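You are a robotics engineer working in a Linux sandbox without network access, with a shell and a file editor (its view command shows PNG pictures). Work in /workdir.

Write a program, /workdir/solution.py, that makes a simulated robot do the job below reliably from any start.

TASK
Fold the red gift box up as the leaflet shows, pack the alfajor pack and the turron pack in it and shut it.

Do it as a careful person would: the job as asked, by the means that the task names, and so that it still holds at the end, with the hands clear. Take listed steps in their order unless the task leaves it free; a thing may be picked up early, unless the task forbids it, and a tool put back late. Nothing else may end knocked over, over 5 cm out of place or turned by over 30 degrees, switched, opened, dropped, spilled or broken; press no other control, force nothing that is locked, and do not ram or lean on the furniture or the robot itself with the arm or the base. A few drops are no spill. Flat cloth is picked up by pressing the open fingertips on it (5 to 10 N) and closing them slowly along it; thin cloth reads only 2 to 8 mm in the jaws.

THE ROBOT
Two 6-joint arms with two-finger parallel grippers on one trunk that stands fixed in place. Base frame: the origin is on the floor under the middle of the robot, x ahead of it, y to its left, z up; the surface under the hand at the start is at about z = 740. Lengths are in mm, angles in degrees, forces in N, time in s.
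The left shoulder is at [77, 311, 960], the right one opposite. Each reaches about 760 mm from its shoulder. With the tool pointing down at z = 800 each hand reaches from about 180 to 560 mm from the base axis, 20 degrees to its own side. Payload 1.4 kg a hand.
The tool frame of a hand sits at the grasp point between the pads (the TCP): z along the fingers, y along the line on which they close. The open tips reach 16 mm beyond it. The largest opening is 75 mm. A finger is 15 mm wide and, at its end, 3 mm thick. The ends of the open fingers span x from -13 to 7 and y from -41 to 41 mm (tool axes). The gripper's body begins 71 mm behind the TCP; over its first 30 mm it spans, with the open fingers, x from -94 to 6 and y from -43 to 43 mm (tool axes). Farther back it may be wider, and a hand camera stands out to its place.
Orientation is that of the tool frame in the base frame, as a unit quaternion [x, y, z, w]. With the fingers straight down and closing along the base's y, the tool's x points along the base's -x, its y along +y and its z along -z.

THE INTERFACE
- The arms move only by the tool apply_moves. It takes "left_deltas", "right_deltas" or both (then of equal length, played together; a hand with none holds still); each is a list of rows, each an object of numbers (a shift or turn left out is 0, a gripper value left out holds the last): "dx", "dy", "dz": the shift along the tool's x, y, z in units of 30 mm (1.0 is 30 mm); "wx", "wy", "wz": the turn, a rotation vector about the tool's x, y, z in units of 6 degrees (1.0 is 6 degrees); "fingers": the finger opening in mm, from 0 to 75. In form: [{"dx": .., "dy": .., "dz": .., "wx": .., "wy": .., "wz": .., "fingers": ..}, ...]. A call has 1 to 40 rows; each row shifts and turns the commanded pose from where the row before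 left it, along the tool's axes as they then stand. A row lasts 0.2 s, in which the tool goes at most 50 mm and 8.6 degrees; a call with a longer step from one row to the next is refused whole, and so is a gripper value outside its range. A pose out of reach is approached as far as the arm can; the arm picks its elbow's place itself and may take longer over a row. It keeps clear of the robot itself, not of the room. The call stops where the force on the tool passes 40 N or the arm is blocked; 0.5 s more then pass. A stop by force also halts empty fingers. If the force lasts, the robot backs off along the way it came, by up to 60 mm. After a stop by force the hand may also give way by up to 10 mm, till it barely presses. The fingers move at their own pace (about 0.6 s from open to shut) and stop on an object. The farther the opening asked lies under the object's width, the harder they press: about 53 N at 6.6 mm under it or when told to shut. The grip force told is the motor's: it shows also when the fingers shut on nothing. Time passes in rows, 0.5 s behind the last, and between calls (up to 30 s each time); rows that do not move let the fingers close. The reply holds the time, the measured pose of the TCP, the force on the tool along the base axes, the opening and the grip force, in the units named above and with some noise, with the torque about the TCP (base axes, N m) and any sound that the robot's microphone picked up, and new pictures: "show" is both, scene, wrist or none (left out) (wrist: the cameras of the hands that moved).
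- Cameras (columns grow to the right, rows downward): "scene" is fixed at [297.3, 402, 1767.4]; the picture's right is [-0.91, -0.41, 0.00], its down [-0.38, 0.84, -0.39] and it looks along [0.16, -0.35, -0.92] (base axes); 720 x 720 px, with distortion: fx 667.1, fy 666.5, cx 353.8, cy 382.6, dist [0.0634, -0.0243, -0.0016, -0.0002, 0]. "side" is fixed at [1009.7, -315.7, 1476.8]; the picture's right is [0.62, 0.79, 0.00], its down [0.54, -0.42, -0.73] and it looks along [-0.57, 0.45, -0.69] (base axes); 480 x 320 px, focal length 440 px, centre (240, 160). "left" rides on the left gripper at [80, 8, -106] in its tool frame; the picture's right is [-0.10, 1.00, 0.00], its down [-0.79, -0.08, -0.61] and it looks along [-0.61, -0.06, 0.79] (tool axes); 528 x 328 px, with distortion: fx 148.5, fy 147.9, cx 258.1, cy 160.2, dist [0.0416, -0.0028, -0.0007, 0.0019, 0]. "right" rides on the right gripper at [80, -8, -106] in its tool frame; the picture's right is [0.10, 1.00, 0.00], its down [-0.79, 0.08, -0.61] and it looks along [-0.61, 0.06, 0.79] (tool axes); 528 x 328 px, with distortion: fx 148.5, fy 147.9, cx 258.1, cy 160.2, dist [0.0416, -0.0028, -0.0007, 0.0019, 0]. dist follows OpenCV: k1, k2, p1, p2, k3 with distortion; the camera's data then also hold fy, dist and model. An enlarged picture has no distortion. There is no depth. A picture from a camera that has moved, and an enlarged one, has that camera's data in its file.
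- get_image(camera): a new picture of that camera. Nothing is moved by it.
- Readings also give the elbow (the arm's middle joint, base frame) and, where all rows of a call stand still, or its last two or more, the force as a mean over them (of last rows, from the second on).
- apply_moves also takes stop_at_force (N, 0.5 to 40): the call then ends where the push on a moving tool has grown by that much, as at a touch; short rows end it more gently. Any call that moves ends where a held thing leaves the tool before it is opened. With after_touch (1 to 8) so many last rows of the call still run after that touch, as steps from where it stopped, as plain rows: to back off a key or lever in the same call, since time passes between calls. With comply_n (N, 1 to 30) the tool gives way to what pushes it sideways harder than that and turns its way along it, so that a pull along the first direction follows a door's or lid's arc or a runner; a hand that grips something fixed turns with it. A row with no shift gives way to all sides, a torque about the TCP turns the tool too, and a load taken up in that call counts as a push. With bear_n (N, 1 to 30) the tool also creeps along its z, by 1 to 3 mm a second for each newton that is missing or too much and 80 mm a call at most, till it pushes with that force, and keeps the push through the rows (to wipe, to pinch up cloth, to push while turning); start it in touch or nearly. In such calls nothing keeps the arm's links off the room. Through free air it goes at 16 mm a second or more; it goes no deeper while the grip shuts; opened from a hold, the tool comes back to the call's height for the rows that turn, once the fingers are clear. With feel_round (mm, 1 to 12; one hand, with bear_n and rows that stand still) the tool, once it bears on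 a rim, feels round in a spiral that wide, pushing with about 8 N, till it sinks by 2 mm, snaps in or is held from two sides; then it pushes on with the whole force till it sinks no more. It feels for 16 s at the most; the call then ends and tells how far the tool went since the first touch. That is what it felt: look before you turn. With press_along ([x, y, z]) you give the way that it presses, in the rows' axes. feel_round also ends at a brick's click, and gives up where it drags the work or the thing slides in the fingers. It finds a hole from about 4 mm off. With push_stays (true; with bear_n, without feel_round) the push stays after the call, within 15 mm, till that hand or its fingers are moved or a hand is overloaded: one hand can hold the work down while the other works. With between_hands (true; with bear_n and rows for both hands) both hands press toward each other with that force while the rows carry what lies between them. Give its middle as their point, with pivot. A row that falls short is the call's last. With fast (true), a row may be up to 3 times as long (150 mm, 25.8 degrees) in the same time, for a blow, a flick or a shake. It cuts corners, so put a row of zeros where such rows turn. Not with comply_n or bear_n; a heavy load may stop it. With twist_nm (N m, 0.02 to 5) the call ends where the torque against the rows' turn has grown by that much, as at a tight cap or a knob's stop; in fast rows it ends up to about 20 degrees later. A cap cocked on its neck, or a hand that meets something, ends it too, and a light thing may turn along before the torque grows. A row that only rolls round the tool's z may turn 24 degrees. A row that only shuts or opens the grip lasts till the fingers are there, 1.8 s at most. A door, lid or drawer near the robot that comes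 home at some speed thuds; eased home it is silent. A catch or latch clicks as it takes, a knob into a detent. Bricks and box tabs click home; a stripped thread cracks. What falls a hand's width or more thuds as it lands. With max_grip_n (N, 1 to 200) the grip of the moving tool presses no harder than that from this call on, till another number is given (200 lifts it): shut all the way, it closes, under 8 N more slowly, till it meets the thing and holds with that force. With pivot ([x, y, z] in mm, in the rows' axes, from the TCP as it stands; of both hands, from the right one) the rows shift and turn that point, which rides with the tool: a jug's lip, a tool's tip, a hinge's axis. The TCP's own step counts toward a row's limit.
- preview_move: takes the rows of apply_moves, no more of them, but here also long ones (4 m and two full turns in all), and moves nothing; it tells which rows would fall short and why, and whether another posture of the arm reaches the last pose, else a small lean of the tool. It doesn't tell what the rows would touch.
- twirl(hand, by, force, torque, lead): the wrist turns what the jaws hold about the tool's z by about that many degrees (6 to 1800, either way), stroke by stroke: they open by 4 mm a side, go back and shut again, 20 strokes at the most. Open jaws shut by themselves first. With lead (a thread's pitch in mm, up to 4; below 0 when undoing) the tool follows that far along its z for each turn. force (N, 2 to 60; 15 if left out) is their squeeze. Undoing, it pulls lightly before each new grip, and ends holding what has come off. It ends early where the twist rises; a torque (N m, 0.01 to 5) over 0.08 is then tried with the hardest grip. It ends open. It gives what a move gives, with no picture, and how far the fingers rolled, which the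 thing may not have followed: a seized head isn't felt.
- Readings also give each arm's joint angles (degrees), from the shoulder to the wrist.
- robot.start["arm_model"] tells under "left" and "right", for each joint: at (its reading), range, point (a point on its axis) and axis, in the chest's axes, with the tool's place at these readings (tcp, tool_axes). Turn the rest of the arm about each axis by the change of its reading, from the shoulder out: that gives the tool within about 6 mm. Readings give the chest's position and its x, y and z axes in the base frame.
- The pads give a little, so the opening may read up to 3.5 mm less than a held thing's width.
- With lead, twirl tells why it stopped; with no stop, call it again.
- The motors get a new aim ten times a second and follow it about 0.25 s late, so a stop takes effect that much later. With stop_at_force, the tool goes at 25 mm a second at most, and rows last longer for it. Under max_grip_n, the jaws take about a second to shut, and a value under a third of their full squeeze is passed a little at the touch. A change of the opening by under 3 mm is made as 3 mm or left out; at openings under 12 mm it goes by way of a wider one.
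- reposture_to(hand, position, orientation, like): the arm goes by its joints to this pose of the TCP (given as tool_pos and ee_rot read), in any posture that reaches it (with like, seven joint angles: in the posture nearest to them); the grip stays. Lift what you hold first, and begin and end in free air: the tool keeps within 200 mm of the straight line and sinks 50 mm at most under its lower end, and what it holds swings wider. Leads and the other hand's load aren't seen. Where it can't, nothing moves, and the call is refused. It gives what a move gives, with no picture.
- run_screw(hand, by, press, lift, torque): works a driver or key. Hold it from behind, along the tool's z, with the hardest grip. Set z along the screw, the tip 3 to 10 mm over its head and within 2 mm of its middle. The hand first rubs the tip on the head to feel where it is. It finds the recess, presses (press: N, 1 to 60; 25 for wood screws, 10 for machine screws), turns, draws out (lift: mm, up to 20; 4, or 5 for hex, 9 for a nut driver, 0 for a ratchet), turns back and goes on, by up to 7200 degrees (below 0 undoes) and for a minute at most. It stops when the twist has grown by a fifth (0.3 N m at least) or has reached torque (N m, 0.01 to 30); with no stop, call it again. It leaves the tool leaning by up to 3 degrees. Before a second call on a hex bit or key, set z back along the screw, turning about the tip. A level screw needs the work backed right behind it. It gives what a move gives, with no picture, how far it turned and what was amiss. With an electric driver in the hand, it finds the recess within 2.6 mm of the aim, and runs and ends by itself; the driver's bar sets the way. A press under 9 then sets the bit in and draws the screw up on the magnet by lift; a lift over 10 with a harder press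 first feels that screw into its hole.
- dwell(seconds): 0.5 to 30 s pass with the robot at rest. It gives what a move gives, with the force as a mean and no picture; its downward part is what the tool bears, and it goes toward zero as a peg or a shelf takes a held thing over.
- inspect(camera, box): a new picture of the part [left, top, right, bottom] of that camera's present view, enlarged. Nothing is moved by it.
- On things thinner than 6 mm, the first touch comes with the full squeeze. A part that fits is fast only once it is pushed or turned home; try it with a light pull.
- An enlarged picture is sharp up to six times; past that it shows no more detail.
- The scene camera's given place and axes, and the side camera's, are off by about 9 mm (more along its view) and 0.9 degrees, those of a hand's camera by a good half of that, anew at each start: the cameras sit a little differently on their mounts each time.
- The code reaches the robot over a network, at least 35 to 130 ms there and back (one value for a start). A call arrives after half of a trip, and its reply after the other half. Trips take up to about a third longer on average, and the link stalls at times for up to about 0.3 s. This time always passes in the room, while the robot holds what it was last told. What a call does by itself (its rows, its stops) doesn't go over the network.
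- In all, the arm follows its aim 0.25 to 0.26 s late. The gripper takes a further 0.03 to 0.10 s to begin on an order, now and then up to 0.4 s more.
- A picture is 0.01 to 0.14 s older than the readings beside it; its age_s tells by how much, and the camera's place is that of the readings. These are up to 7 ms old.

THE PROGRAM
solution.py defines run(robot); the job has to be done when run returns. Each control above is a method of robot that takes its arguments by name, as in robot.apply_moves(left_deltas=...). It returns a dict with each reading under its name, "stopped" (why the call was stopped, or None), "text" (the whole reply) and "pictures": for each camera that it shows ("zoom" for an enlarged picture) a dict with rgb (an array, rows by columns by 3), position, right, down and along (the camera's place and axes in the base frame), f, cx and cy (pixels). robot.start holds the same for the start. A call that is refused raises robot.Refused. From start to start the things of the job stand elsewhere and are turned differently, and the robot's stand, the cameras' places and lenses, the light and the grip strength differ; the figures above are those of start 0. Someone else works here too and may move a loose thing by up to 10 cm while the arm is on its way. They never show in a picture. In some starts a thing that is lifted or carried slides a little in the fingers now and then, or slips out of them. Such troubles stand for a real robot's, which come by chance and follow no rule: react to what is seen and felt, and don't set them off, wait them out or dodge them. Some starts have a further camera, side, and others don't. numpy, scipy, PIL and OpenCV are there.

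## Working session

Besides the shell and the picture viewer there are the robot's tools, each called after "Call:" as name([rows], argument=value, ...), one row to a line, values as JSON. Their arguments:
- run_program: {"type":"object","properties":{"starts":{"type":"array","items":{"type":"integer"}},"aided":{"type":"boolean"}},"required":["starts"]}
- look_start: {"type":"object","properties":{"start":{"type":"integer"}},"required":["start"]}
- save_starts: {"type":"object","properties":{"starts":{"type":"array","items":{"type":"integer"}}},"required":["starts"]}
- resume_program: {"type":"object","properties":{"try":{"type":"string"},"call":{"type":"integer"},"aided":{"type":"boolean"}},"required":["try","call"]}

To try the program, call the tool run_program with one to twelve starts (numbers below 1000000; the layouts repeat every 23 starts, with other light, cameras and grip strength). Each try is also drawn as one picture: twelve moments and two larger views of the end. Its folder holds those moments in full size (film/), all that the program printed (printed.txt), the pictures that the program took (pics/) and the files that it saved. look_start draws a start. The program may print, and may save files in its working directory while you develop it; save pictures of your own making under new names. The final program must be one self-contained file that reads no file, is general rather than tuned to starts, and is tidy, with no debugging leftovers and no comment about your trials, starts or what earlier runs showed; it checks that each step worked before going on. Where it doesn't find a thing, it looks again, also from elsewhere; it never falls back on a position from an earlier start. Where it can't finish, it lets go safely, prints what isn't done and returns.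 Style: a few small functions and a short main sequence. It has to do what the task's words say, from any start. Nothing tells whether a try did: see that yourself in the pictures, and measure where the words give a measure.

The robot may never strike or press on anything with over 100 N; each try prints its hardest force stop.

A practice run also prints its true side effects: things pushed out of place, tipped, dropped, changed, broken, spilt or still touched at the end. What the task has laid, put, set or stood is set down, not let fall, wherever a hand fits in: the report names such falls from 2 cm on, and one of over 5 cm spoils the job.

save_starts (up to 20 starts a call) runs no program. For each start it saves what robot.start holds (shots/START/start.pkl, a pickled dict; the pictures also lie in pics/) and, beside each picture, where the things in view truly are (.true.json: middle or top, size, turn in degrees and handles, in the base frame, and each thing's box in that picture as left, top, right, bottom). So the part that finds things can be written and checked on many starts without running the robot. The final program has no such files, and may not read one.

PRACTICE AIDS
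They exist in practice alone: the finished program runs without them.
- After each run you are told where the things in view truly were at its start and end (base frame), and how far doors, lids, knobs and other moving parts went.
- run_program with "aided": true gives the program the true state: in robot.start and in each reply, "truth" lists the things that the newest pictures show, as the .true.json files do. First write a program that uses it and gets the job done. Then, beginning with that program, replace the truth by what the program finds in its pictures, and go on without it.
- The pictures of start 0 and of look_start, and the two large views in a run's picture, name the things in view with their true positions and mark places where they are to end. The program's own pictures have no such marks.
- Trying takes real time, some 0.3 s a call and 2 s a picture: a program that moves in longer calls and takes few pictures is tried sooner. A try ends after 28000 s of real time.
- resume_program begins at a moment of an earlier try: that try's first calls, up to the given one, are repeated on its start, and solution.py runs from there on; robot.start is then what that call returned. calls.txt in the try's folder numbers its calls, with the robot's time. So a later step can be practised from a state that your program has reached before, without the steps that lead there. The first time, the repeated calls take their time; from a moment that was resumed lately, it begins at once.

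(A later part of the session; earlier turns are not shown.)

```bash
cd /workdir && cat src/c_arm.py src/d_job.py
```

```text
# ---------------------------------------------------------------- the arms

LINKS = np.array([(20, 0, 0), (0, 0, 264), (-60, 0, 245), (0, 0, 74), (0, 0, 0), (44, 0, 166.3)])
AXES = np.array([Z, Y, Y, Y, X, Z])
LIMITS = np.array([(-148, -88, 30, -88, -88, -118), (148, 118, 175, 88, 88, 118)])
SPRINGS = np.array([235, 265, 235, 18.5, 18.5, 18.5]) * 1e3  # N mm per radian
UNREAD_SPRINGS = np.repeat([1100e3, 250e3], 3)  # the part of that give which the readings do not show
ERROR_SIZES = np.repeat([3, 3, 20, 2, 6, 1], 3)  # of the joints' zeros, the shoulder's pose and the camera's mount
BODY = [*product((-95, -44, 7), (-47, 0, 47), [-60]), *product([101], (-21, 21), (-106, -134))]  # the gripper's outermost points
HAND = BODY + [*product((-74, -14, 45), [0], [-120]), (-44, 0, -166), *product([0], (-30, 0, 30), (16, -20)), *product([-45], (-40, 40), [-30])]
TIP, PALM = (0, 0, 16), (7, 0, -65)
SLOW, STEADY, FAST = 6, 25, 100  # mm a row


class Goal(NamedTuple):
    """A true pose of the tool, the fingers' opening, and the force that the hand is to put on something with this point of the tool."""
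    pose: np.ndarray
    fingers: float = None
    force: np.ndarray = np.zeros(3)
    point: tuple = TIP


def tool(tip, along, bulge, finger=0):
    """The tool with its tip at a point; finger is the y of that point on the tool, bulge the way its body stands out."""
    z = unit(along)
    y = unit(np.cross(bulge, z))
    T = pose(tip)
    T[:3, :3] = np.c_[np.cross(y, z), y, z]
    return T @ pose((-1, -finger, -16))


def tip_height(T, opening):
    corners = [(x, y * (opening / 2 + 2.5), 16) for x in (-5, 7) for y in (-1, 1)]
    return place(T, corners)[:, 2].min() - TABLE


def resting(T, opening, height):
    """The pose shifted so that the lowest corner of the fingertips is this high above the table."""
    return pose((height - tip_height(T, opening)) * Z) @ T


def raised(T, by):
    return pose(by * Z) @ T


class Arm:
    """An arm's kinematics, with the errors by which its true poses differ from the ones it reads."""

    def __init__(self, name, side):
        self.name, self.side = name, side
        self.shoulder = np.array([60, 300 * side, 960])
        self.errors = np.zeros(18)
        self.drop = self.rests = 0
        self.command = self.read = self.force = self.opening = None

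    def take(self, reading):
        self.read = pose(reading[self.name + "_tool_pos"])
        self.read[:3, :3] = Rotation.from_quat(reading[self.name + "_ee_rot"]).as_matrix()
        self.force = np.array(reading[self.name + "_contact_force"])
        self.opening = reading[self.name + "_gripper_width"]

    def rest(self):
        """In free air the arm rests about where it was sent, so the mean of such readings tells what it holds for its command."""
        self.rests += 1
        self.command = self.command @ pose(*np.divide(step(self.command, self.read), min(self.rests, 8)))

    def chain(self, joints):
        """The frames of the six joints and of the tool."""
        frames = [pose(self.shoulder)]
        for angle, axis, link in zip(joints, AXES, LINKS):
            frames.append(frames[-1] @ pose(turn=angle * axis) @ pose(link))
        return frames

    def joints(self, T):
        """The joint angles that give this pose; not numbers if it is out of reach."""
        wrist = place(T, -LINKS[5]) - self.shoulder
        bearing = np.degrees(np.arctan2(wrist[1], wrist[0]))
        pitch, roll, spin = Rotation.from_matrix((pose(turn=-bearing * Z) @ T)[:3, :3]).as_euler("YXZ", degrees=True)
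        pitch = (pitch + 30) % 360 - 30
        out, up = np.hypot(*wrist[:2]) - 20 - 74 * sin(pitch), wrist[2] - 74 * cos(pitch)
        upper, fore = np.linalg.norm(LINKS[1:3], axis=1)
        bend = (out ** 2 + up ** 2 - upper ** 2 - fore ** 2) / (2 * upper * fore)
        bend = np.arccos(bend) if abs(bend) < 1 else np.nan
        lift = np.degrees(np.arctan2(out, up) - np.arctan2(fore * np.sin(bend), upper + fore * np.cos(bend)))
        elbow = np.degrees(bend + np.arctan2(60, 245))
        return np.array([bearing, lift, elbow, pitch - lift - elbow, roll, spin])

    def base(self):
        return pose(self.errors[6:9] - self.drop * Z) @ about(self.shoulder, self.errors[9:12])

    def give(self, joints, force, springs, point=TIP):
        """How far the soft joints give to a force on this point of the tool."""
        *frames, end = self.chain(joints)
        levers = [np.cross(F[:3, :3] @ axis, place(end, point) - F[:3, 3]) for F, axis in zip(frames, AXES)]
        return np.degrees(np.array(levers) @ force / springs)

    def placed(self, joints):
        """The tool's true pose at these readings of the joints."""
        return self.base() @ self.chain(joints + self.errors[:6])[-1]

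    def true(self, read=None, force=np.zeros(3)):
        joints = self.joints(self.read if read is None else read)
        return self.placed(joints + self.give(joints, force, UNREAD_SPRINGS))

    def aim(self, goal):
        """The joint angles to ask for, with the lead that the goal's force needs."""
        joints = self.joints(inv(self.base()) @ goal.pose)
        return joints if np.isnan(joints).any() else joints - self.errors[:6] + self.give(joints, goal.force, SPRINGS, goal.point)

    def room(self, goal):
        """The degrees that the joints have left, or the millimetres that the hand has, at this goal or the worst of these goals."""
        if not isinstance(goal, Goal):
            return min(map(self.room, goal))
        joints = self.aim(goal)
        clear = place(goal.pose, BODY)[:, 2].min() - TABLE + 4
        return np.nan_to_num(np.min([*joints - LIMITS[0], *LIMITS[1] - joints, clear]), nan=-90)

    def reach(self, goal):
        """The joint angles for a goal. Just outside the arm's range the fingertips keep their place, and the hand turns as it must."""
        def miss(joints):
            shift, turn = step(goal.pose @ pose(TIP), self.placed(joints - self.give(joints, goal.force, SPRINGS, goal.point)) @ pose(TIP))
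            return np.r_[shift, turn / 4]

        if self.room(goal) > 0:
            return self.aim(goal)
        fit = least_squares(miss, np.nan_to_num(self.aim(goal), nan=45).clip(*LIMITS), bounds=LIMITS)
        dev.log("  stretched", self.name, fit.x, fit.fun * (1, 1, 1, 4, 4, 4))  #D
        if abs(fit.fun).max() > 3 or place(goal.pose, BODY)[:, 2].min() < TABLE - 4:
            raise Failed(f"the {self.name} hand cannot reach {goal.pose[:3, 3].round()}")
        return fit.x

    def rows(self, goal, count):
        """Rows that take the command to the goal, by the joints."""
        poses = [self.chain(q)[-1] for q in np.linspace(self.joints(self.command), self.reach(goal), count + 1)]
        steps = [step(A, B) for A, B in zip(poses, poses[1:])]
        fingers = {} if goal.fingers is None else {"fingers": float(goal.fingers)}
        return [dict(zip(("dx", "dy", "dz", "wx", "wy", "wz"), np.r_[shift / 30, turn / 6].tolist()), **fingers)
                for shift, turn in steps], poses[-1]

    def row_count(self, goal, pace):
        rows, _ = self.rows(goal, 4)
        sizes = np.linalg.norm(np.array([list(row.values())[:6] for row in rows]).reshape(-1, 2, 3), axis=2) * (30, 6)
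        return max(1, int(np.ceil(4 * (sizes / (pace, np.interp(pace, (SLOW, STEADY, FAST), (4, 7, 20)))).max() - 0.01)))

    def parked(self, eye):
        """A pose at the robot's side, in which the hand does not hide the middle of the table from a camera at eye."""
        def aside(goal):
            rays = place(goal.pose, HAND) - eye
            return np.linalg.norm(eye + rays * (TABLE - eye[2]) / rays[:, 2:] - (430, 130, TABLE), axis=1).min()

        ways = [np.array([cos(bearing), self.side * sin(bearing), 0]) for bearing in (47, 70, 95)]
        return first_good((Goal(tool(self.shoulder + 250 * way, -Z, way)) for way in ways), aside, 280)


class Rig:
    """Both arms and the cameras."""

    def __init__(self, robot):
        self.robot = robot
        self.troubles = Failed, robot.Refused
        self.arms = self.left, self.right = Arm("left", 1), Arm("right", -1)
        self.scene_pose = None
        self.clicks = 0
        self.take(robot.start, rebase=True)

    def take(self, reading, rebase=False):
        self.clicks += reading["text"].count("click")
        for arm in self.arms:
            arm.take(reading)
            if rebase:
                arm.command, arm.rests = arm.read, 0

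    def move(self, paths, pace=STEADY, holding=True, **options):
        """Take the arms through their goals, in step with each other.

        A move that is cut short has failed, unless the hands hold nothing and only let card slip from between the fingers.
        """
        rows, legs_done = {arm: [] for arm in paths}, []
        for done, goals in enumerate(zip_longest(*paths.values())):
            legs = [(arm, goal) for arm, goal in zip(paths, goals) if goal]
            count = max(arm.row_count(goal, pace) for arm, goal in legs)
            legs_done += [done] * count
            for arm, goal in legs:
                more, arm.command = arm.rows(goal, count)
                rows[arm] += more
        total = len(legs_done)
        for first in range(0, total, 40):
            deltas = {arm.name + "_deltas": (rows[arm] + [{"dx": 0}] * total)[first:min(first + 40, total)] for arm in paths}
            reply = self.robot.apply_moves(**deltas, fast=pace > STEADY, **options)
            short = reply["stopped"] or "short by" in reply["text"] and "a pose was out of reach"
            self.take(reply, rebase=short)
            dev.moved(self, paths, reply)  #D
            slipped = re.search(r"row (\d+).*held thing left", short or "")
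            if slipped and not holding:
                done = legs_done[min(total, first + int(slipped[1])) - 1]
                return self.move({arm: path[done:] or path[-1:] for arm, path in paths.items()}, pace, holding, **options)
            if short:
                raise Failed("a move was cut short: " + short)
        if pace == FAST:
            for arm in paths:
                arm.rest()

    def wait(self, seconds):
        self.take(self.robot.dwell(seconds=seconds))

    def picture(self, camera):
        """A view with the pose that the robot states for it."""
        reply = self.robot.get_image(camera=camera)
        dev.saw(reply)  #D
        return View(reply["pictures"][camera])

    def scene_view(self):
        view = self.picture("scene")
        view.pose = self.scene_pose
        for arm in self.arms:
            view.overlook(np.array(arm.chain(arm.joints(arm.read)))[:, :3, 3], 70)
        return view

    def hand_view(self, arm):
        view = self.picture(arm.name)
        view.pose = camera_pose(arm, arm.read, view.pose)
        return view


def camera_pose(arm, read, stated):
    return arm.true(read) @ inv(read) @ stated @ pose(arm.errors[12:15], arm.errors[15:])


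# ---------------------------------------------------------------- keeping track of the box

class Job:
    """The robot, and what is known of the box and of the room round it."""

    def __init__(self, robot):
        self.rig = Rig(robot)
        self.box = None
        self.angles = {}
        self.loose = []  # the creases whose angles are measured at each look
        self.near = self.far = self.right = None


def fit_box(views, box, angles, free, spread, reaches):
    """The box's pose and the angles of its free creases that fit the views, and how many edge points agree."""
    def state(x):
        return box @ pose((x[0], x[1], 0), x[2] * Z), {**angles, **dict(zip(free, x[3:]))}

    start = [0, 0, 0] + [angles.get(name, 0) for name in free]
    x, points = fit_edges(views, lambda x: fold(*state(x)), start, np.array([spread, spread, spread / 3] + [15] * len(free)), reaches)
    return *state(x), sum(points)


def locate(job, arms=(), free=()):
    """Look where the box is and how far some creases are bent; returns how far it lay from where it was thought to be."""
    before, view, turn = job.box, job.rig.scene_view(), 88 if job.angles else 180
    dev.keep(job, "scene", view, free)  #D
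    guesses = (before, match_box(view, before, job.angles, yaw_of(before) + np.arange(-turn, turn + 1, 4)))
    fits = [fit_box([view], box, match_angles([view], box, job.angles, free), free, 10, (10, 5, 2)) for box in guesses]
    box, angles, points = fits[fits[1][2] > fits[0][2] + 25]
    dev.log("  scene fit", box[:2, 3], round(yaw_of(box), 1), [f[2] for f in fits], {k: round(angles[k]) for k in free})  #D
    if arms:
        views = [job.rig.hand_view(arm) for arm in arms]
        for arm, seen in zip(arms, views): dev.keep(job, arm.name, seen, free)  #D
        box, angles, more = fit_box(views, box, angles, free, 2, (5, 3, 2))
        points += more
        dev.log("  hand fit", box[:2, 3], round(yaw_of(box), 1), more, {k: round(angles[k]) for k in free})  #D
    if points < 30 and np.average(view.card, weights=view.cover(fold(box, angles)) + 1e-9) < 0.1:
        raise Failed("the box is not to be seen")
    job.box, job.angles = box, angles
    return np.linalg.norm(place(before, OUTLINES["floor"]) - place(box, OUTLINES["floor"]), axis=1).max()


def within_reach(arm, paths, enough=12):
    """The first of these paths for which the joints have enough room, else the one with the most."""
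    return first_good(paths, arm.room, enough)


def lifted(arm, goal, by):
    """The goal raised, with the hand leaning out from the shoulder where it would not reach otherwise."""
    T = raised(goal.pose, by)
    axis = unit(np.cross(T[:3, 3] - arm.shoulder, Z))
    return within_reach(arm, (Goal(about(T[:3, 3], lean * axis) @ T, goal.fingers) for lean in (0, by / 8, by / 4)), 4)


def card_points(job):
    frames = fold(on_table(0, 0, 0) if job.box is None else job.box, job.angles)
    return np.concatenate([place(frames[name], np.linspace(rim[::2, 0], OUTLINES[name].mean(0), 5).reshape(-1, 3)) for name, rim in RIMS.items()])


def route(job, arm, goal):
    """A way up, across and down to the goal that keeps the hand as clear of the box and of the table as its reach allows."""
    card = cKDTree(card_points(job))

    def merit(way):
        if arm.room(way) < 0:
            return arm.room(way) - 1e9
        stops = [arm.joints(arm.command), *map(arm.aim, way)]
        joints = [q for a, b in zip(stops, stops[1:]) for q in np.linspace(a, b, 2 + int(abs(b - a).max() / 3))[1:]]
        hand = np.concatenate([place(arm.placed(q), HAND) for q in joints])
        gaps = np.minimum(card.query(hand, distance_upper_bound=30)[0], hand[:, 2] - TABLE - 25)
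        return -((30 - gaps).clip(0) ** 2).sum() - 300 * max(0, 3 - arm.room(way[:2]))

    goal = goal._replace(pose=arm.placed(arm.reach(goal).clip(*LIMITS + [[1], [-1]])))
    ups = [lifted(arm, Goal(arm.true()), by) for by in (0, 50, 110, 190)]
    downs = [lifted(arm, goal, by) for by in (60, 25, 0, 120, 200)]
    return first_good(([up, down, goal] for down in downs for up in ups), merit, -1)


def go(job, goals):
    job.rig.move({arm: route(job, arm, goal) for arm, goal in goals.items()}, FAST)


def park(job, *arms):
    go(job, {arm: arm.parked(job.rig.scene_pose[:3, 3]) for arm in arms})


def survey(job):
    """Find the blank and the bare table round it."""
    rig = job.rig
    rig.scene_pose = rig.picture("scene").pose
    park(job, *rig.arms)
    view = rig.scene_view()
    job.box = find_blank(view)
    rig.scene_pose = view.pose
    job.near, job.far, job.right = free_room(view, job.box)
    dev.log("box", job.box[:2, 3], round(yaw_of(job.box)), "room", job.near, job.far, job.right)  #D


def viewpoint(arm, target, forward, sideways, spin):
    """A pose from which the hand's camera sees the target; the leans and the spin count from the way out of the shoulder."""
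    out = unit((target - arm.shoulder) * (1, 1, 0))
    T = pose(turn=arm.side * sideways * out + forward * np.cross(out, Z)) @ pose(turn=arm.side * spin * Z) @ tool((0, 0, 0), -Z, out)
    sight = T[:3, :3] @ (-0.6, 0, 0.8)
    T[:3, 3] = target + 120 * Z - 130 * sight * (1, 1, 0)
    return within_reach(arm, [Goal(pose(-back * out) @ T, 75) for back in range(0, 400, 20)], 6)


def calibrate(job, arm):
    """Work out an arm's errors from its camera's views of the flat blank."""
    rig, shots = job.rig, []
    for lean in ((0, 0, 0), (0, -38, -10), (20, -30, -70), (30, 0, -40), (25, 15, 30), (0, 25, 85), (-5, -15, 50)):
        goal = viewpoint(arm, np.maximum(place(job.box, (0, 50, 0)), (430, 0, 0)), *lean)
        rig.move({arm: [goal, goal]}, FAST)
        view = rig.picture(arm.name)
        shots.append((view, arm.read, view.pose))
    park(job, arm)
    if locate(job) > 2:
        return False
    frames = fold(job.box, {})

    def model(errors):
        arm.errors = errors
        for view, read, stated in shots:
            view.pose = camera_pose(arm, read, stated)
        return frames

    arm.errors, points = fit_edges([shot[0] for shot in shots], model, np.zeros(18), ERROR_SIZES, (28, 20, 12, 6, 3, 2))
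    dev.log("calibrated", arm.name, arm.errors, points)  #D
    return min(points) > 50


def learn_arms(job):
    for arm in job.rig.arms:
        if not any(calibrate(job, arm) for _ in range(3)):
            raise Failed(f"the {arm.name} hand's camera does not agree with the arm")


# ---------------------------------------------------------------- sliding the flat blank

HUB = np.array([0, 52, 0])  # the blank lies within 252 mm of this point
SPOTS = [(0, 267, 0), (0, -88, 0)] + [(s * x, y, 0) for x, y in ((192, 0), (126, 0), (116, -90), (116, 90), (104, 190)) for s in (-1, 1)]  # best first


def pressing(arm, point, force, sideways=0, fingers=0):
    """The fingertips on the card at this point. The hand leans back as the reach asks, and to its own side, which makes it yield."""
    reach, out = np.linalg.norm((point - arm.shoulder)[:2]), unit((point - arm.shoulder) * (1, 1, 0))
    back, aside = np.interp(reach, (400, 640), (0, 45)), arm.side * np.interp(reach, (480, 640), (sideways, sideways / 2))
    along = cos(aside) * (sin(back) * out - cos(back) * Z) + sin(aside) * np.cross(out, Z)
    return Goal(resting(tool(point, along, out), fingers, CARD), fingers, force)


def bear_down(job, paths):
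    """Move with the fingertips pressed on the card; where they come to rest tells how far off each arm's height is. Returns whether all press."""
    job.rig.move(paths)
    firm = {arm: arm.force[2] > -0.5 * path[-1].force[2] for arm, path in paths.items()}
    for arm, path in paths.items():
        high = (place(arm.true(force=arm.force), TIP) - place(path[-1].pose, TIP))[2]
        arm.drop += high if firm[arm] else min(high, -1.5)
    return all(firm.values())


def press(job, goals):
    """Set the fingertips down and press, in stages."""
    for _ in range(4):
        drops = np.array([arm.drop for arm in goals])
        job.rig.move({arm: [Goal(raised(goal.pose, height), goal.fingers) for height in (6, 0)] for arm, goal in goals.items()}, 10)
        firm = [bear_down(job, {arm: [goal._replace(force=share * goal.force)] for arm, goal in goals.items()}) for share in (0.4, 0.8, 1)]
        dev.log("  drop", [round(float(arm.drop), 1) for arm in goals], firm)  #D
        if firm[-1] and abs(drops - [arm.drop for arm in goals]).max() < 4:
            return
    raise Failed("the fingertips do not come to press on the card")


def slide_course(job, target):
    """Poses for the blank: to where it has room to turn, round, and on to the target."""
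    start, turn = job.box, wrap(yaw_of(target) - yaw_of(job.box))
    hub = place(target, HUB)
    if abs(turn) > 25:
        hub[:2] = min(hub[0], job.far - 258), max(hub[1], job.right + 258)
    stops = [np.r_[place(start, HUB)[:2], 0], np.r_[hub[:2], 0], np.r_[hub[:2], turn], np.r_[place(target, HUB)[:2], turn]]
    course = [x for a, b in zip(stops, stops[1:]) for x in np.linspace(a, b, 1 + round(abs((b - a) / (20, 20, 6)).max()))[1:]]
    return [start] + [on_table(x, y, yaw_of(start) + yaw) @ pose(-HUB) for x, y, yaw in course]


def best_stroke(job, course):
    """The two spots by which the hands can take the blank farthest along its course, as their tracks."""
    tracks = [np.array([place(box, spot) for box in course]) for spot in SPOTS]

    def can_press(arm, track):
        reach = np.linalg.norm((track - arm.shoulder)[:, :2], axis=1)
        return (reach > 245) & (reach < 640) & (track[:, 0] > max(job.near + 20, 230))

    def length(pair):
        left, right = (tracks[spot] for spot in pair)
        good = can_press(job.rig.left, left) & can_press(job.rig.right, right) & (left[:, 1] - right[:, 1] > 110)
        return int(np.cumprod(good).sum()) * (np.linalg.norm(left[0] - right[0]) > 280)

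    pair = max(sorted(product(range(len(SPOTS)), repeat=2), key=sum), key=length)
    return [tracks[spot][:length(pair)] for spot in pair]


def slide_blank(job, target):
    """Slide the flat blank to the target under the fingertips of both hands; as these creep on the card, in short strokes."""
    rig = job.rig
    for _ in range(24):
        locate(job)
        if is_near(job.box, target, 26):
            return
        course = slide_course(job, target)[:6]
        tracks = dict(zip(rig.arms, best_stroke(job, course)))
        count = len(tracks[rig.left])
        dev.log("stroke", count, "of", len(course), [place(inv(job.box), t[:1]) for t in tracks.values()])  #D
        if count < 2:
            break
        downs = {arm: pressing(arm, track[0], -9 * Z, 38) for arm, track in tracks.items()}
        go(job, {arm: Goal(raised(goal.pose, 25), 0) for arm, goal in downs.items()})
        if locate(job) < 12:
            press(job, downs)
            bear_down(job, {arm: [pressing(arm, b, 4.5 * unit(b - a) - 9 * Z, 38) for a, b in zip(track, track[1:])] for arm, track in tracks.items()})
            job.box = course[count - 1]
        rig.move({arm: [Goal(raised(arm.true(), height)) for height in (10, 70)] for arm in rig.arms})
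    raise Failed("the flat box could not be slid into reach")


def lay_out(job):
    """Lay the blank with its lid to the left, where each hand gets at one of the long walls."""
    slide_blank(job, on_table(min(max(400, job.near + 125), job.far - 245), max(90, job.right + 165), 10))
```

```bash
cd /workdir && cat src/e_fold.py
```

```text
# ---------------------------------------------------------------- bending creases

class Touch(NamedTuple):
    """A fingertip's place in the plane across a crease: out along the flat panel and up from its underside.

    The fingers point in, slope degrees below the flat panel; aside is how far that fingertip lies outside the tool's axis,
    and shift moves it along the crease.
    """
    out: float
    up: float
    slope: float
    force: tuple = (0, 0)
    fingers: float = 0
    aside: float = 0
    shift: float = 0


def across(job, arm, panel, offset, legs, least=0):
    """Goals for lists of touches, offset along a panel's crease. The hand leans along the crease as little as its reach allows."""
    parent, crease, way, _ = PANELS[panel]
    frame = fold(job.box, job.angles)[parent]
    origin = place(frame, (*crease, 0) + offset * abs(np.cross(Z, way)))
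    out, up = frame[:3, :3] @ way, frame[:3, 2]
    side = np.cross(up, out)
    side *= np.sign(side @ (origin - arm.shoulder))
    choices = sorted(product(range(0, 49, 12), range(least, 49, 12)), key=sum)

    def goal(touch, leans):
        lean = np.interp(touch.slope, (20, 50), leans)
        along = -cos(lean) * (cos(touch.slope) * out + sin(touch.slope) * up) + sin(lean) * side
        tip = origin + touch.shift * side + touch.out * out + (touch.up + 6 * sin(lean) * sin(touch.slope)) * up
        finger = np.sign(np.cross(side, -up) @ out) * touch.aside
        return Goal(tool(tip, along, side, finger), touch.fingers, touch.force[0] * out + touch.force[1] * up, TIP + finger * Y)

    return within_reach(arm, ([[goal(touch, leans) for touch in leg] for leg in legs] for leans in choices))


def pushing(angle, radius, slope, force=2):
    """The shut fingertips behind a panel that is bent by this angle."""
    return Touch(radius * cos(angle) + 4 * sin(angle), radius * sin(angle) - 4 * cos(angle) + CARD / 2, slope,
                 (-force * sin(angle), force * cos(angle)))


def hover(job, plan, height=50, eyes=()):
    """Bring the hands over the first goals that plan() gives, and follow the box if it is no longer there."""
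    for _ in range(3):
        go(job, {arm: lifted(arm, goal, height) for arm, goal in plan().items()})
        if locate(job, eyes, job.loose) < 15:
            return
    raise Failed("the box does not stay in its place")


def let_go(job, arm, height=90):
    T = arm.true()
    job.rig.move({arm: [Goal(raised(T, 8)), Goal(raised(T, height))]})


def pinch_up(job, panel, offset, length, angle=55):
    """Bend a flat panel open with one hand: a fingertip bears down on the crease, the other grips the edge, and the hand tilts."""
    rig, arm, width = job.rig, job.rig.left, length + 10

    def tilted(by, fingers=length - 16, force=22):
        return Touch(-2.5, CARD, 87.5 + by, (0, -force - by / 8), fingers, -max(fingers, length - 3) / 2 - 1.2 - 2 * cos(by))

    def plan(tilt):
        return across(job, arm, panel, offset, [
            [tilted(tilt, width)],
            [tilted(tilt + by) for by in (0, 0, 0, 0.7, 1.4, 2.2, 3, 5, 7)],
            [*map(tilted, np.linspace(11, angle, 10))]])

    def pinch(tilt):
        hover(job, lambda: {arm: plan(tilt)[0][0]}, 30, [arm])
        (down,), *bend = plan(tilt)
        held = False
        with suppress(Failed):
            press(job, {arm: down})
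            for leg in bend:
                if arm.opening > length - 11:
                    rig.move({arm: leg}, SLOW, holding=False, max_grip_n=11)
            held = arm.opening > length - 11
        T = arm.true(force=arm.force)
        dev.snap(rig, "left")  #D
        dev.log("  pinch", tilt, held)  #D
        rig.move({arm: [Goal(T, width), Goal(raised(T, 20)), Goal(raised(T, 70))]}, max_grip_n=200)
        return held

    if not any(map(pinch, (1, 1.7, 0.3, 1, 1.7, 0.3))):
        raise Failed(f"the {panel} slipped off the fingertip")
    job.angles[panel] = 26


def crease(job, arm, path, back, seconds=6):
    """Push a panel along the path, give its crease time to set, and ease off along the way back."""
    job.rig.move({arm: path}, 15, holding=arm.opening > 1)
    dev.zoom(job.rig, job.box[:3, 3], 260)  #D
    job.rig.wait(seconds)
    job.rig.move({arm: back})


def loosen_front(job):
    lay_out(job)
    park(job, job.rig.right)
    pinch_up(job, "front", -25, 65)


def loosen_flap(job):
    pinch_up(job, "flap", 0, 57.4)


def raise_back_wall(job):
    """The right hand holds the floor down. The left swings the lid up taut by its flap, then pushes the wall itself over."""
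    left, right = job.rig.arms

    def holding():
        return across(job, right, "front", 0, [[Touch(-34, CARD + 2, 46, (0, -16))]])[0][0]

    def by_flap(angle, pull=0, fingers=0, depth=33):
        slope = max(38, angle - 14)
        return Touch(180 * cos(angle) + depth * cos(slope), 180 * sin(angle) + depth * sin(slope) + CARD / 2, slope,
                     (pull * cos(angle), pull * sin(angle)), fingers)

    def plan():
        return across(job, left, "back", 0, [
            [by_flap(0, 0, 44, 70), by_flap(0, 0, 44), by_flap(0)],
            [by_flap(angle, 4.5) for angle in range(5, 106, 10)],
            [by_flap(90, 2), by_flap(75, 1), by_flap(62), by_flap(62, 0, 40), by_flap(60, 0, 40, 80)]])

    hover(job, lambda: {right: holding(), left: plan()[0][0]})
    press(job, {right: holding()})
    grip, swing, back = plan()
    job.rig.move({left: grip})
    if left.opening < 1:
        raise Failed("the flap is not between the fingers")
    crease(job, left, swing, back, 3)
    arc = [pushing(angle, 55, slope, 3) for angle, slope in ((50, 14), (65, 20), (80, 32), (95, 44), (110, 48), (125, 52), (140, 55))]
    under, push, back = across(job, left, "back", 0, [
        [Touch(215, 165, 35), Touch(150, 85, 15), Touch(60, 40, 14)], arc, arc[-2:2:-1] + [Touch(20, 58, 40), Touch(150, 110, 50)]])
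    job.rig.move({left: under})
    crease(job, left, push, back)
    job.angles.update(back=80, flap=0)
    job.loose = ["back"]
    locate(job, [], job.loose)
    let_go(job, right)
    if job.angles["back"] < 60:
        raise Failed("the back wall does not stand")


def raise_front_wall(job):
    left, right = job.rig.arms

    def holding():
        return Goal(resting(job.box @ tool((-25, 21, 0), (sin(18), 0, -cos(18)), X), 0, CARD), 0, -14 * Z)

    arc = [pushing(angle, 52, 48, 1 + angle / 50) for angle in range(20, 149, 16)]
    above, push, back = across(job, right, "front", -25, [
        [Touch(80, 60, 48)], [Touch(80, 35, 48), Touch(77, 5, 48), Touch(54, 5, 48)] + arc, arc[-3:2:-2] + [Touch(60, 70, 48)]])
    job.rig.move({left: [Goal(job.box @ tool(tip, X - Z, X)) for tip in ((30, 230, 260), (30, 0, 260))]}, FAST)
    job.rig.move({left: [Goal(raised(holding().pose, 30))], right: above}, FAST)
    press(job, {left: holding()})
    crease(job, right, push, back, 10)
    job.angles["front"] = 79
    locate(job, free=["front"])
    if job.angles["front"] < 55:
        raise Failed("the front wall does not stand")
    job.angles["front"] = 79
    let_go(job, left, 200)
    park(job, right)


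# ---------------------------------------------------------------- ears and side walls

def outward(arm):
    """The side of the box, along its x, that is this arm's once the lid stands away from the robot."""
    return -arm.side


def by_front_wall(job, course, seconds=0):
    """Grip the front wall with the left hand and take the box along the two lists of poses that course() gives, resting between them."""
    arm = job.rig.left

    def legs(lean):
        grip = fold(np.eye(4), job.angles)["front"] @ tool((-24, -90, CARD / 2), (sin(lean), cos(lean), 0), X)
        there, back = course()
        end = (there + back)[-1]
        return [[Goal(job.box @ grip @ pose(-55 * Z), 54), Goal(job.box @ grip, 54), Goal(job.box @ grip, 0)],
                [Goal(box @ grip, 0) for box in there],
                [Goal(box @ grip, 0) for box in back]
                + [Goal(end @ grip, 30), Goal(end @ grip @ pose(-52 * Z), 30), Goal(end @ pose(-40 * Y) @ grip @ pose(-68 * Z), 30)]]

    def plan():
        return within_reach(arm, map(legs, (0, 15, 30, 45, -15)))

    hover(job, lambda: {arm: plan()[0][0]}, 0, [arm])
    (grip, there, back), end = plan(), sum(course(), [])[-1]
    job.rig.move({arm: grip})
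    if arm.opening < 1:
        raise Failed("the front wall is not between the fingers")
    crease(job, arm, there, back, seconds)
    job.box = end


def sliding(start, target):
    turn = wrap(yaw_of(target) - yaw_of(start))
    return [on_table(*(start + k * (target - start))[:2, 3], yaw_of(start) + k * turn) for k in np.linspace(0, 1, 8)]


def rolling(box, side):
    """Poses that tip the box onto a flat side wall, which bends that wall's crease, and poses that set it back."""
    poses = [box @ about((side * 93.2, 0, 0), side * angle * Y) for angle in range(0, 61, 10)]
    return poses, poses[::-1]


def station(job, y, room):
    """A place for the box with its lid away from the robot and this much room to the right; moved to the left, it turns to the robot."""
    further = np.clip(job.right + room - y, 0, 125)
    return on_table(min(435, job.far - 215), y + further, further / 14 - 85)


def bring_to(job, target, slack=20):
    """Slide the standing box to the target, unless it is there."""
    def course():
        aside = on_table(job.box[0, 3], target[1, 3], yaw_of(job.box))
        return sliding(job.box, aside)[1::3] + sliding(aside, target)[1::2], []

    locate(job, [], job.loose)
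    if not is_near(job.box, target, slack):
        park(job, *job.rig.arms)
        by_front_wall(job, course, 0.5)
        park(job, job.rig.left)


def sweep(job, arm, wall):
    """Goals for a fingertip to push an ear round by its far end and low down, so that its wall stays put, and goals to leave it."""
    s, ear = outward(arm), f"{arm.name} {wall} ear"

    def legs(slopes, skews, level, tilt):
        def behind(angle, out=0, gap=3, force=1):
            frame = fold(job.box, {**job.angles, ear: angle})[ear]
            tip = place(frame, (s * (np.interp(angle, (10, 50), (138, 134)) + out), np.interp(angle, (70, 135), (level, np.sign(level) * 82)), -gap))
            slope, skew = np.interp(angle, (20, 90), slopes), np.interp(angle, (20, 110), skews)
            along = (-s * cos(slope) * cos(skew), cos(slope) * sin(skew), -sin(slope))
            return Goal(job.box @ tool(place(inv(job.box), tip), along, Z - np.interp(angle, (20, 20 + 180 * tilt), (tilt, 0)) * Y), 0, force * frame[:3, 2])

        return ([behind(0, 20, 17, 0), behind(0, 0, 17, 0), behind(0), *map(behind, np.linspace(12, 135, 10))],
                [behind(105), behind(75, 0, 12, 0), behind(60, 5, 50, 0)])

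    if wall == "back":
        return within_reach(arm, (legs((36, 38), (skew, skew), 95, 0.65) for skew in (32, 42)), 6)
    return within_reach(arm, (legs((45, slope), (first, last), -81, 0.35) for last, slope, first in product((10, 20), (45, 56, 66), (10, 20, 30))))


def fold_ears(job, arm, helper):
    """Sweep both ears of the arm's side in, while the helper pins the other side wall to the table."""
    ears = [f"{arm.name} {wall} ear" for wall in ("front", "back")]

    def holding():
        return pressing(helper, place(job.box, (outward(helper) * 194, -5, 0)), -20 * Z, 0, 50)

    bring_to(job, station(job, 130, 245), 30)
    hover(job, lambda: {arm: sweep(job, arm, "front")[0][0], helper: holding()}, 30, [arm])
    press(job, {helper: holding()})
    for wall, ear in zip(("front", "back"), ears):
        crease(job, arm, *sweep(job, arm, wall), 4)
        job.angles[ear] = 77
    job.angles["front"] = 75
    let_go(job, helper, 60)
    job.rig.move({arm: [Goal(raised(sweep(job, arm, "front")[0][0].pose, 30))]})
    locate(job, [arm], ["back"] + ears)
    let_go(job, arm, 40)
    if min(job.angles[ear] for ear in ears) < 65:
        raise Failed("an ear is not folded in")
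    job.angles.update(dict.fromkeys(ears, 77))


def fold_left_ears(job):
    fold_ears(job, job.rig.left, job.rig.right)


def fold_right_ears(job):
    fold_ears(job, job.rig.right, job.rig.left)
    park(job, job.rig.right)


def side_legs(job, arm):
    """Goals to get under a side wall, to push it up and begin to roll it, and to roll its inner wall down inside."""
    def fork(top, roll, reach, force=0):
        """One fingertip behind the outer wall, the other on the inner wall; that and the narrow top are rolled over by these angles."""
        inward = 6.8 * sin(top) + reach * sin(roll) - 1.5 * cos(roll) + 3
        up = 66.6 + 6.8 * cos(top) + reach * cos(roll) + 1.5 * sin(roll)
        low = min(52, up - 0.5)
        span = np.hypot(inward, up - low)
        return Touch(3, low, np.degrees(np.arctan2(inward, up - low)), (0, -force), span, span / 2, np.interp(roll, (30, 90), (0, 32)))

    if job.angles[arm.name + " outer"] < 22:
        raise Failed(f"the {arm.name} side wall does not stand off the table")
    return across(job, arm, arm.name + " outer", -8, [
        [Touch(148, 40, 35), Touch(135, 33, 35), Touch(102, 34, 33)],
        [Touch(80, 41, 28), Touch(62, 45, 25), pushing(48, 64, 22), pushing(62, 60, 18), pushing(74, 56, 14), pushing(86, 52, 10, 1),
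         Touch(3, 52, 10, (0, 0), 36, 18), *(fork(roll / 2, roll, 57 - roll / 4, 4 * sin(roll) ** 2) for roll in range(15, 91, 15))],
        [fork(70, 90, 22, 4), fork(90, 100, 13, 4), fork(105, 118, 13, 5), fork(105, 138, 20, 4), fork(100, 152, 34, 3), fork(95, 156, 54, 3),
         fork(90, 180, 50)]], 48)


def ear_legs(job):
    """Goals for the left hand to come in over its ears, and to draw each long wall upright with a finger's edge on that ear's top corner."""
    def legs(skew):
        def on_ear(wall, angle, lift=0, force=0):
            side = PANELS[wall][2][1]
            corner = -94, side * (43 + 60.7 * cos(angle) - 30.3 * sin(angle)), CARD / 2 + 60.7 * sin(angle) + 30.3 * cos(angle) + lift
            return Goal(job.box @ tool(corner, (cos(41), skew, -sin(41)), -Z) @ pose((40, 0, 39)), 20, -force * Z)

        def draw(wall):
            start = min(job.angles[wall], 83)
            return [on_ear(wall, start, 14), on_ear(wall, start), *(on_ear(wall, angle, 0, 10) for angle in np.linspace(start, 96, 8))]

        above = [Goal(job.box @ tool((-115, -20, 170), (cos(45), skew, -sin(45)), bulge), 20) for bulge in (Z, -Z)]
        return above + [on_ear("front", 80, 25)], draw("front"), draw("back")

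    return dict(zip(("over", "front", "back"), within_reach(job.rig.left, map(legs, (0.1, 0.2, 0, 0.3, -0.1)), 6)))


def draw_upright(job, *walls):
    """From over the ears, draw these long walls upright; the hand keeps hold of the last."""
    arm = job.rig.left
    for wall in walls:
        job.rig.move({arm: [Goal(raised(arm.true(), 12)), *ear_legs(job)[wall]]}, 12, holding=False)
        dev.snap(job.rig, "left")  #D
        if arm.force[2] < 4:
            raise Failed(f"the finger missed the {wall} wall's ear")
        job.angles[wall] = 83


def leave_ears(job):
    let_go(job, job.rig.left, 25)
    job.rig.move({job.rig.left: ear_legs(job)["over"][1::-1]}, FAST)


def lock_side(job, arm, roll_in, tabs, walls=()):
    """Roll the inner wall in and squeeze it flat. Then ease the grip and press on its top with the palm till so many tabs have clicked in all.

    The ears of these walls may jam under the top, so they are drawn upright once more if need be.
    """
    rig, s = job.rig, outward(arm)

    def astride(fingers=None, out=0, force=0, height=21):
        return Goal(job.box @ tool((s * (89.8 + out), 24, height - min(4, force / 2)), (0, sin(48), -cos(48)), Y), fingers, -force * Z, PALM)

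    rig.move({arm: roll_in[:-1]}, SLOW, holding=False, max_grip_n=25)
    dev.snap(rig, "left")  #D
    for again in (0, 0, 1, 2, 1, 2):
        if rig.clicks >= tabs:
            break
        with suppress(Failed):
            rig.move({arm: [astride(0)] * 4}, SLOW, holding=False, max_grip_n=200)
            dev.lock(rig, arm)  #D
            job.box = job.box @ pose((place(inv(job.box) @ arm.true(force=arm.force), TIP)[0] - s * 89.8) * X)
            rig.move({arm: [astride(arm.opening + 1, 5)] * 4}, SLOW, holding=False)
            draw_upright(job, *walls[:again])
            for force in range(4, 41, 4):
                if rig.clicks < tabs and arm.force[2] < 29:
                    rig.move({arm: [astride(None, 5, force)]}, SLOW, holding=False)
                    dev.lock(rig, arm)  #D
    rig.move({arm: [astride(), astride(30), astride(30), astride(30, height=100)]}, holding=False)
    dev.snap(rig, "left")  #D
    if rig.clicks < tabs:
        raise Failed("the tabs did not click home")
    job.angles.update({f"{arm.name} {part}": 90 for part in ("outer", "top", "inner", "front ear", "back ear")}, back=89, front=89)


def loosen_side(job, arm, target):
    """Take the box to the target and tip it onto the arm's side wall, so that this stands off the table."""
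    def course():
        over, back = rolling(target, outward(arm))
        return sliding(job.box, target)[1::2] + over, back

    wall = arm.name + " outer"
    if job.angles.get(wall, 0) > 22:
        bring_to(job, target)
    else:
        by_front_wall(job, course, 3)
        job.angles[wall] = 29
    job.loose = sorted({*job.loose, wall})


def close_right_side(job):
    """The inner wall only clears the ears while the long walls stand upright, which the left hand sees to."""
    rig = job.rig
    left, right = rig.arms

    def holding(back=0):
        return Goal(resting(job.box @ tool((-20, 0, 0), (sin(36), 0, -cos(36)), X), 0, CARD) @ pose(-back * Z), 0, -14 * Z * (not back))

    bring_to(job, station(job, 130, 245), 30)
    rig.move({left: ear_legs(job)["over"]}, FAST)
    draw_upright(job, "back")
    leave_ears(job)
    loosen_side(job, right, station(job, 130, 245))
    hover(job, lambda: {right: side_legs(job, right)[0][0], left: holding(80)}, 10, [right])
    under, over, roll_in = side_legs(job, right)
    rig.move({right: under})
    press(job, {left: holding()})
    rig.move({right: over}, 12, holding=False)
    dev.zoom(job.rig, job.box[:3, 3], 200)  #D
    rig.move({left: [Goal(raised(holding(back).pose, 6)) for back in (1, 90)]})
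    rig.move({left: ear_legs(job)["over"]}, FAST)
    draw_upright(job, "front", "back")
    lock_side(job, right, roll_in, 2, ("front", "back"))
    job.loose = []
    leave_ears(job)
    park(job, right)


def close_left_side(job):
    """The right hand holds the box by the side that is done."""
    rig = job.rig
    left, right = rig.arms

    def on_wall(height, fingers, force=0):
        return Goal(job.box @ tool((89.8, -12, height), (0, sin(33), -cos(33)), Y), fingers, -force * Z)

    job.angles.update({"left front ear": 85, "left back ear": 85})
    loosen_side(job, left, station(job, 65, 115))
    hover(job, lambda: {left: side_legs(job, left)[0][0], right: on_wall(80, 40)}, 10, rig.arms)
    under, over, roll_in = side_legs(job, left)
    rig.move({left: under, right: [on_wall(80, 40), on_wall(44, 40), on_wall(44, 0), on_wall(44, 0, 8)]})
    rig.move({left: over}, 12, holding=False)
    lock_side(job, left, roll_in, 4)
    rig.move({right: [on_wall(44, 36), on_wall(130, 36)]})
    park(job, *rig.arms)
    job.loose = ["lid"]
```

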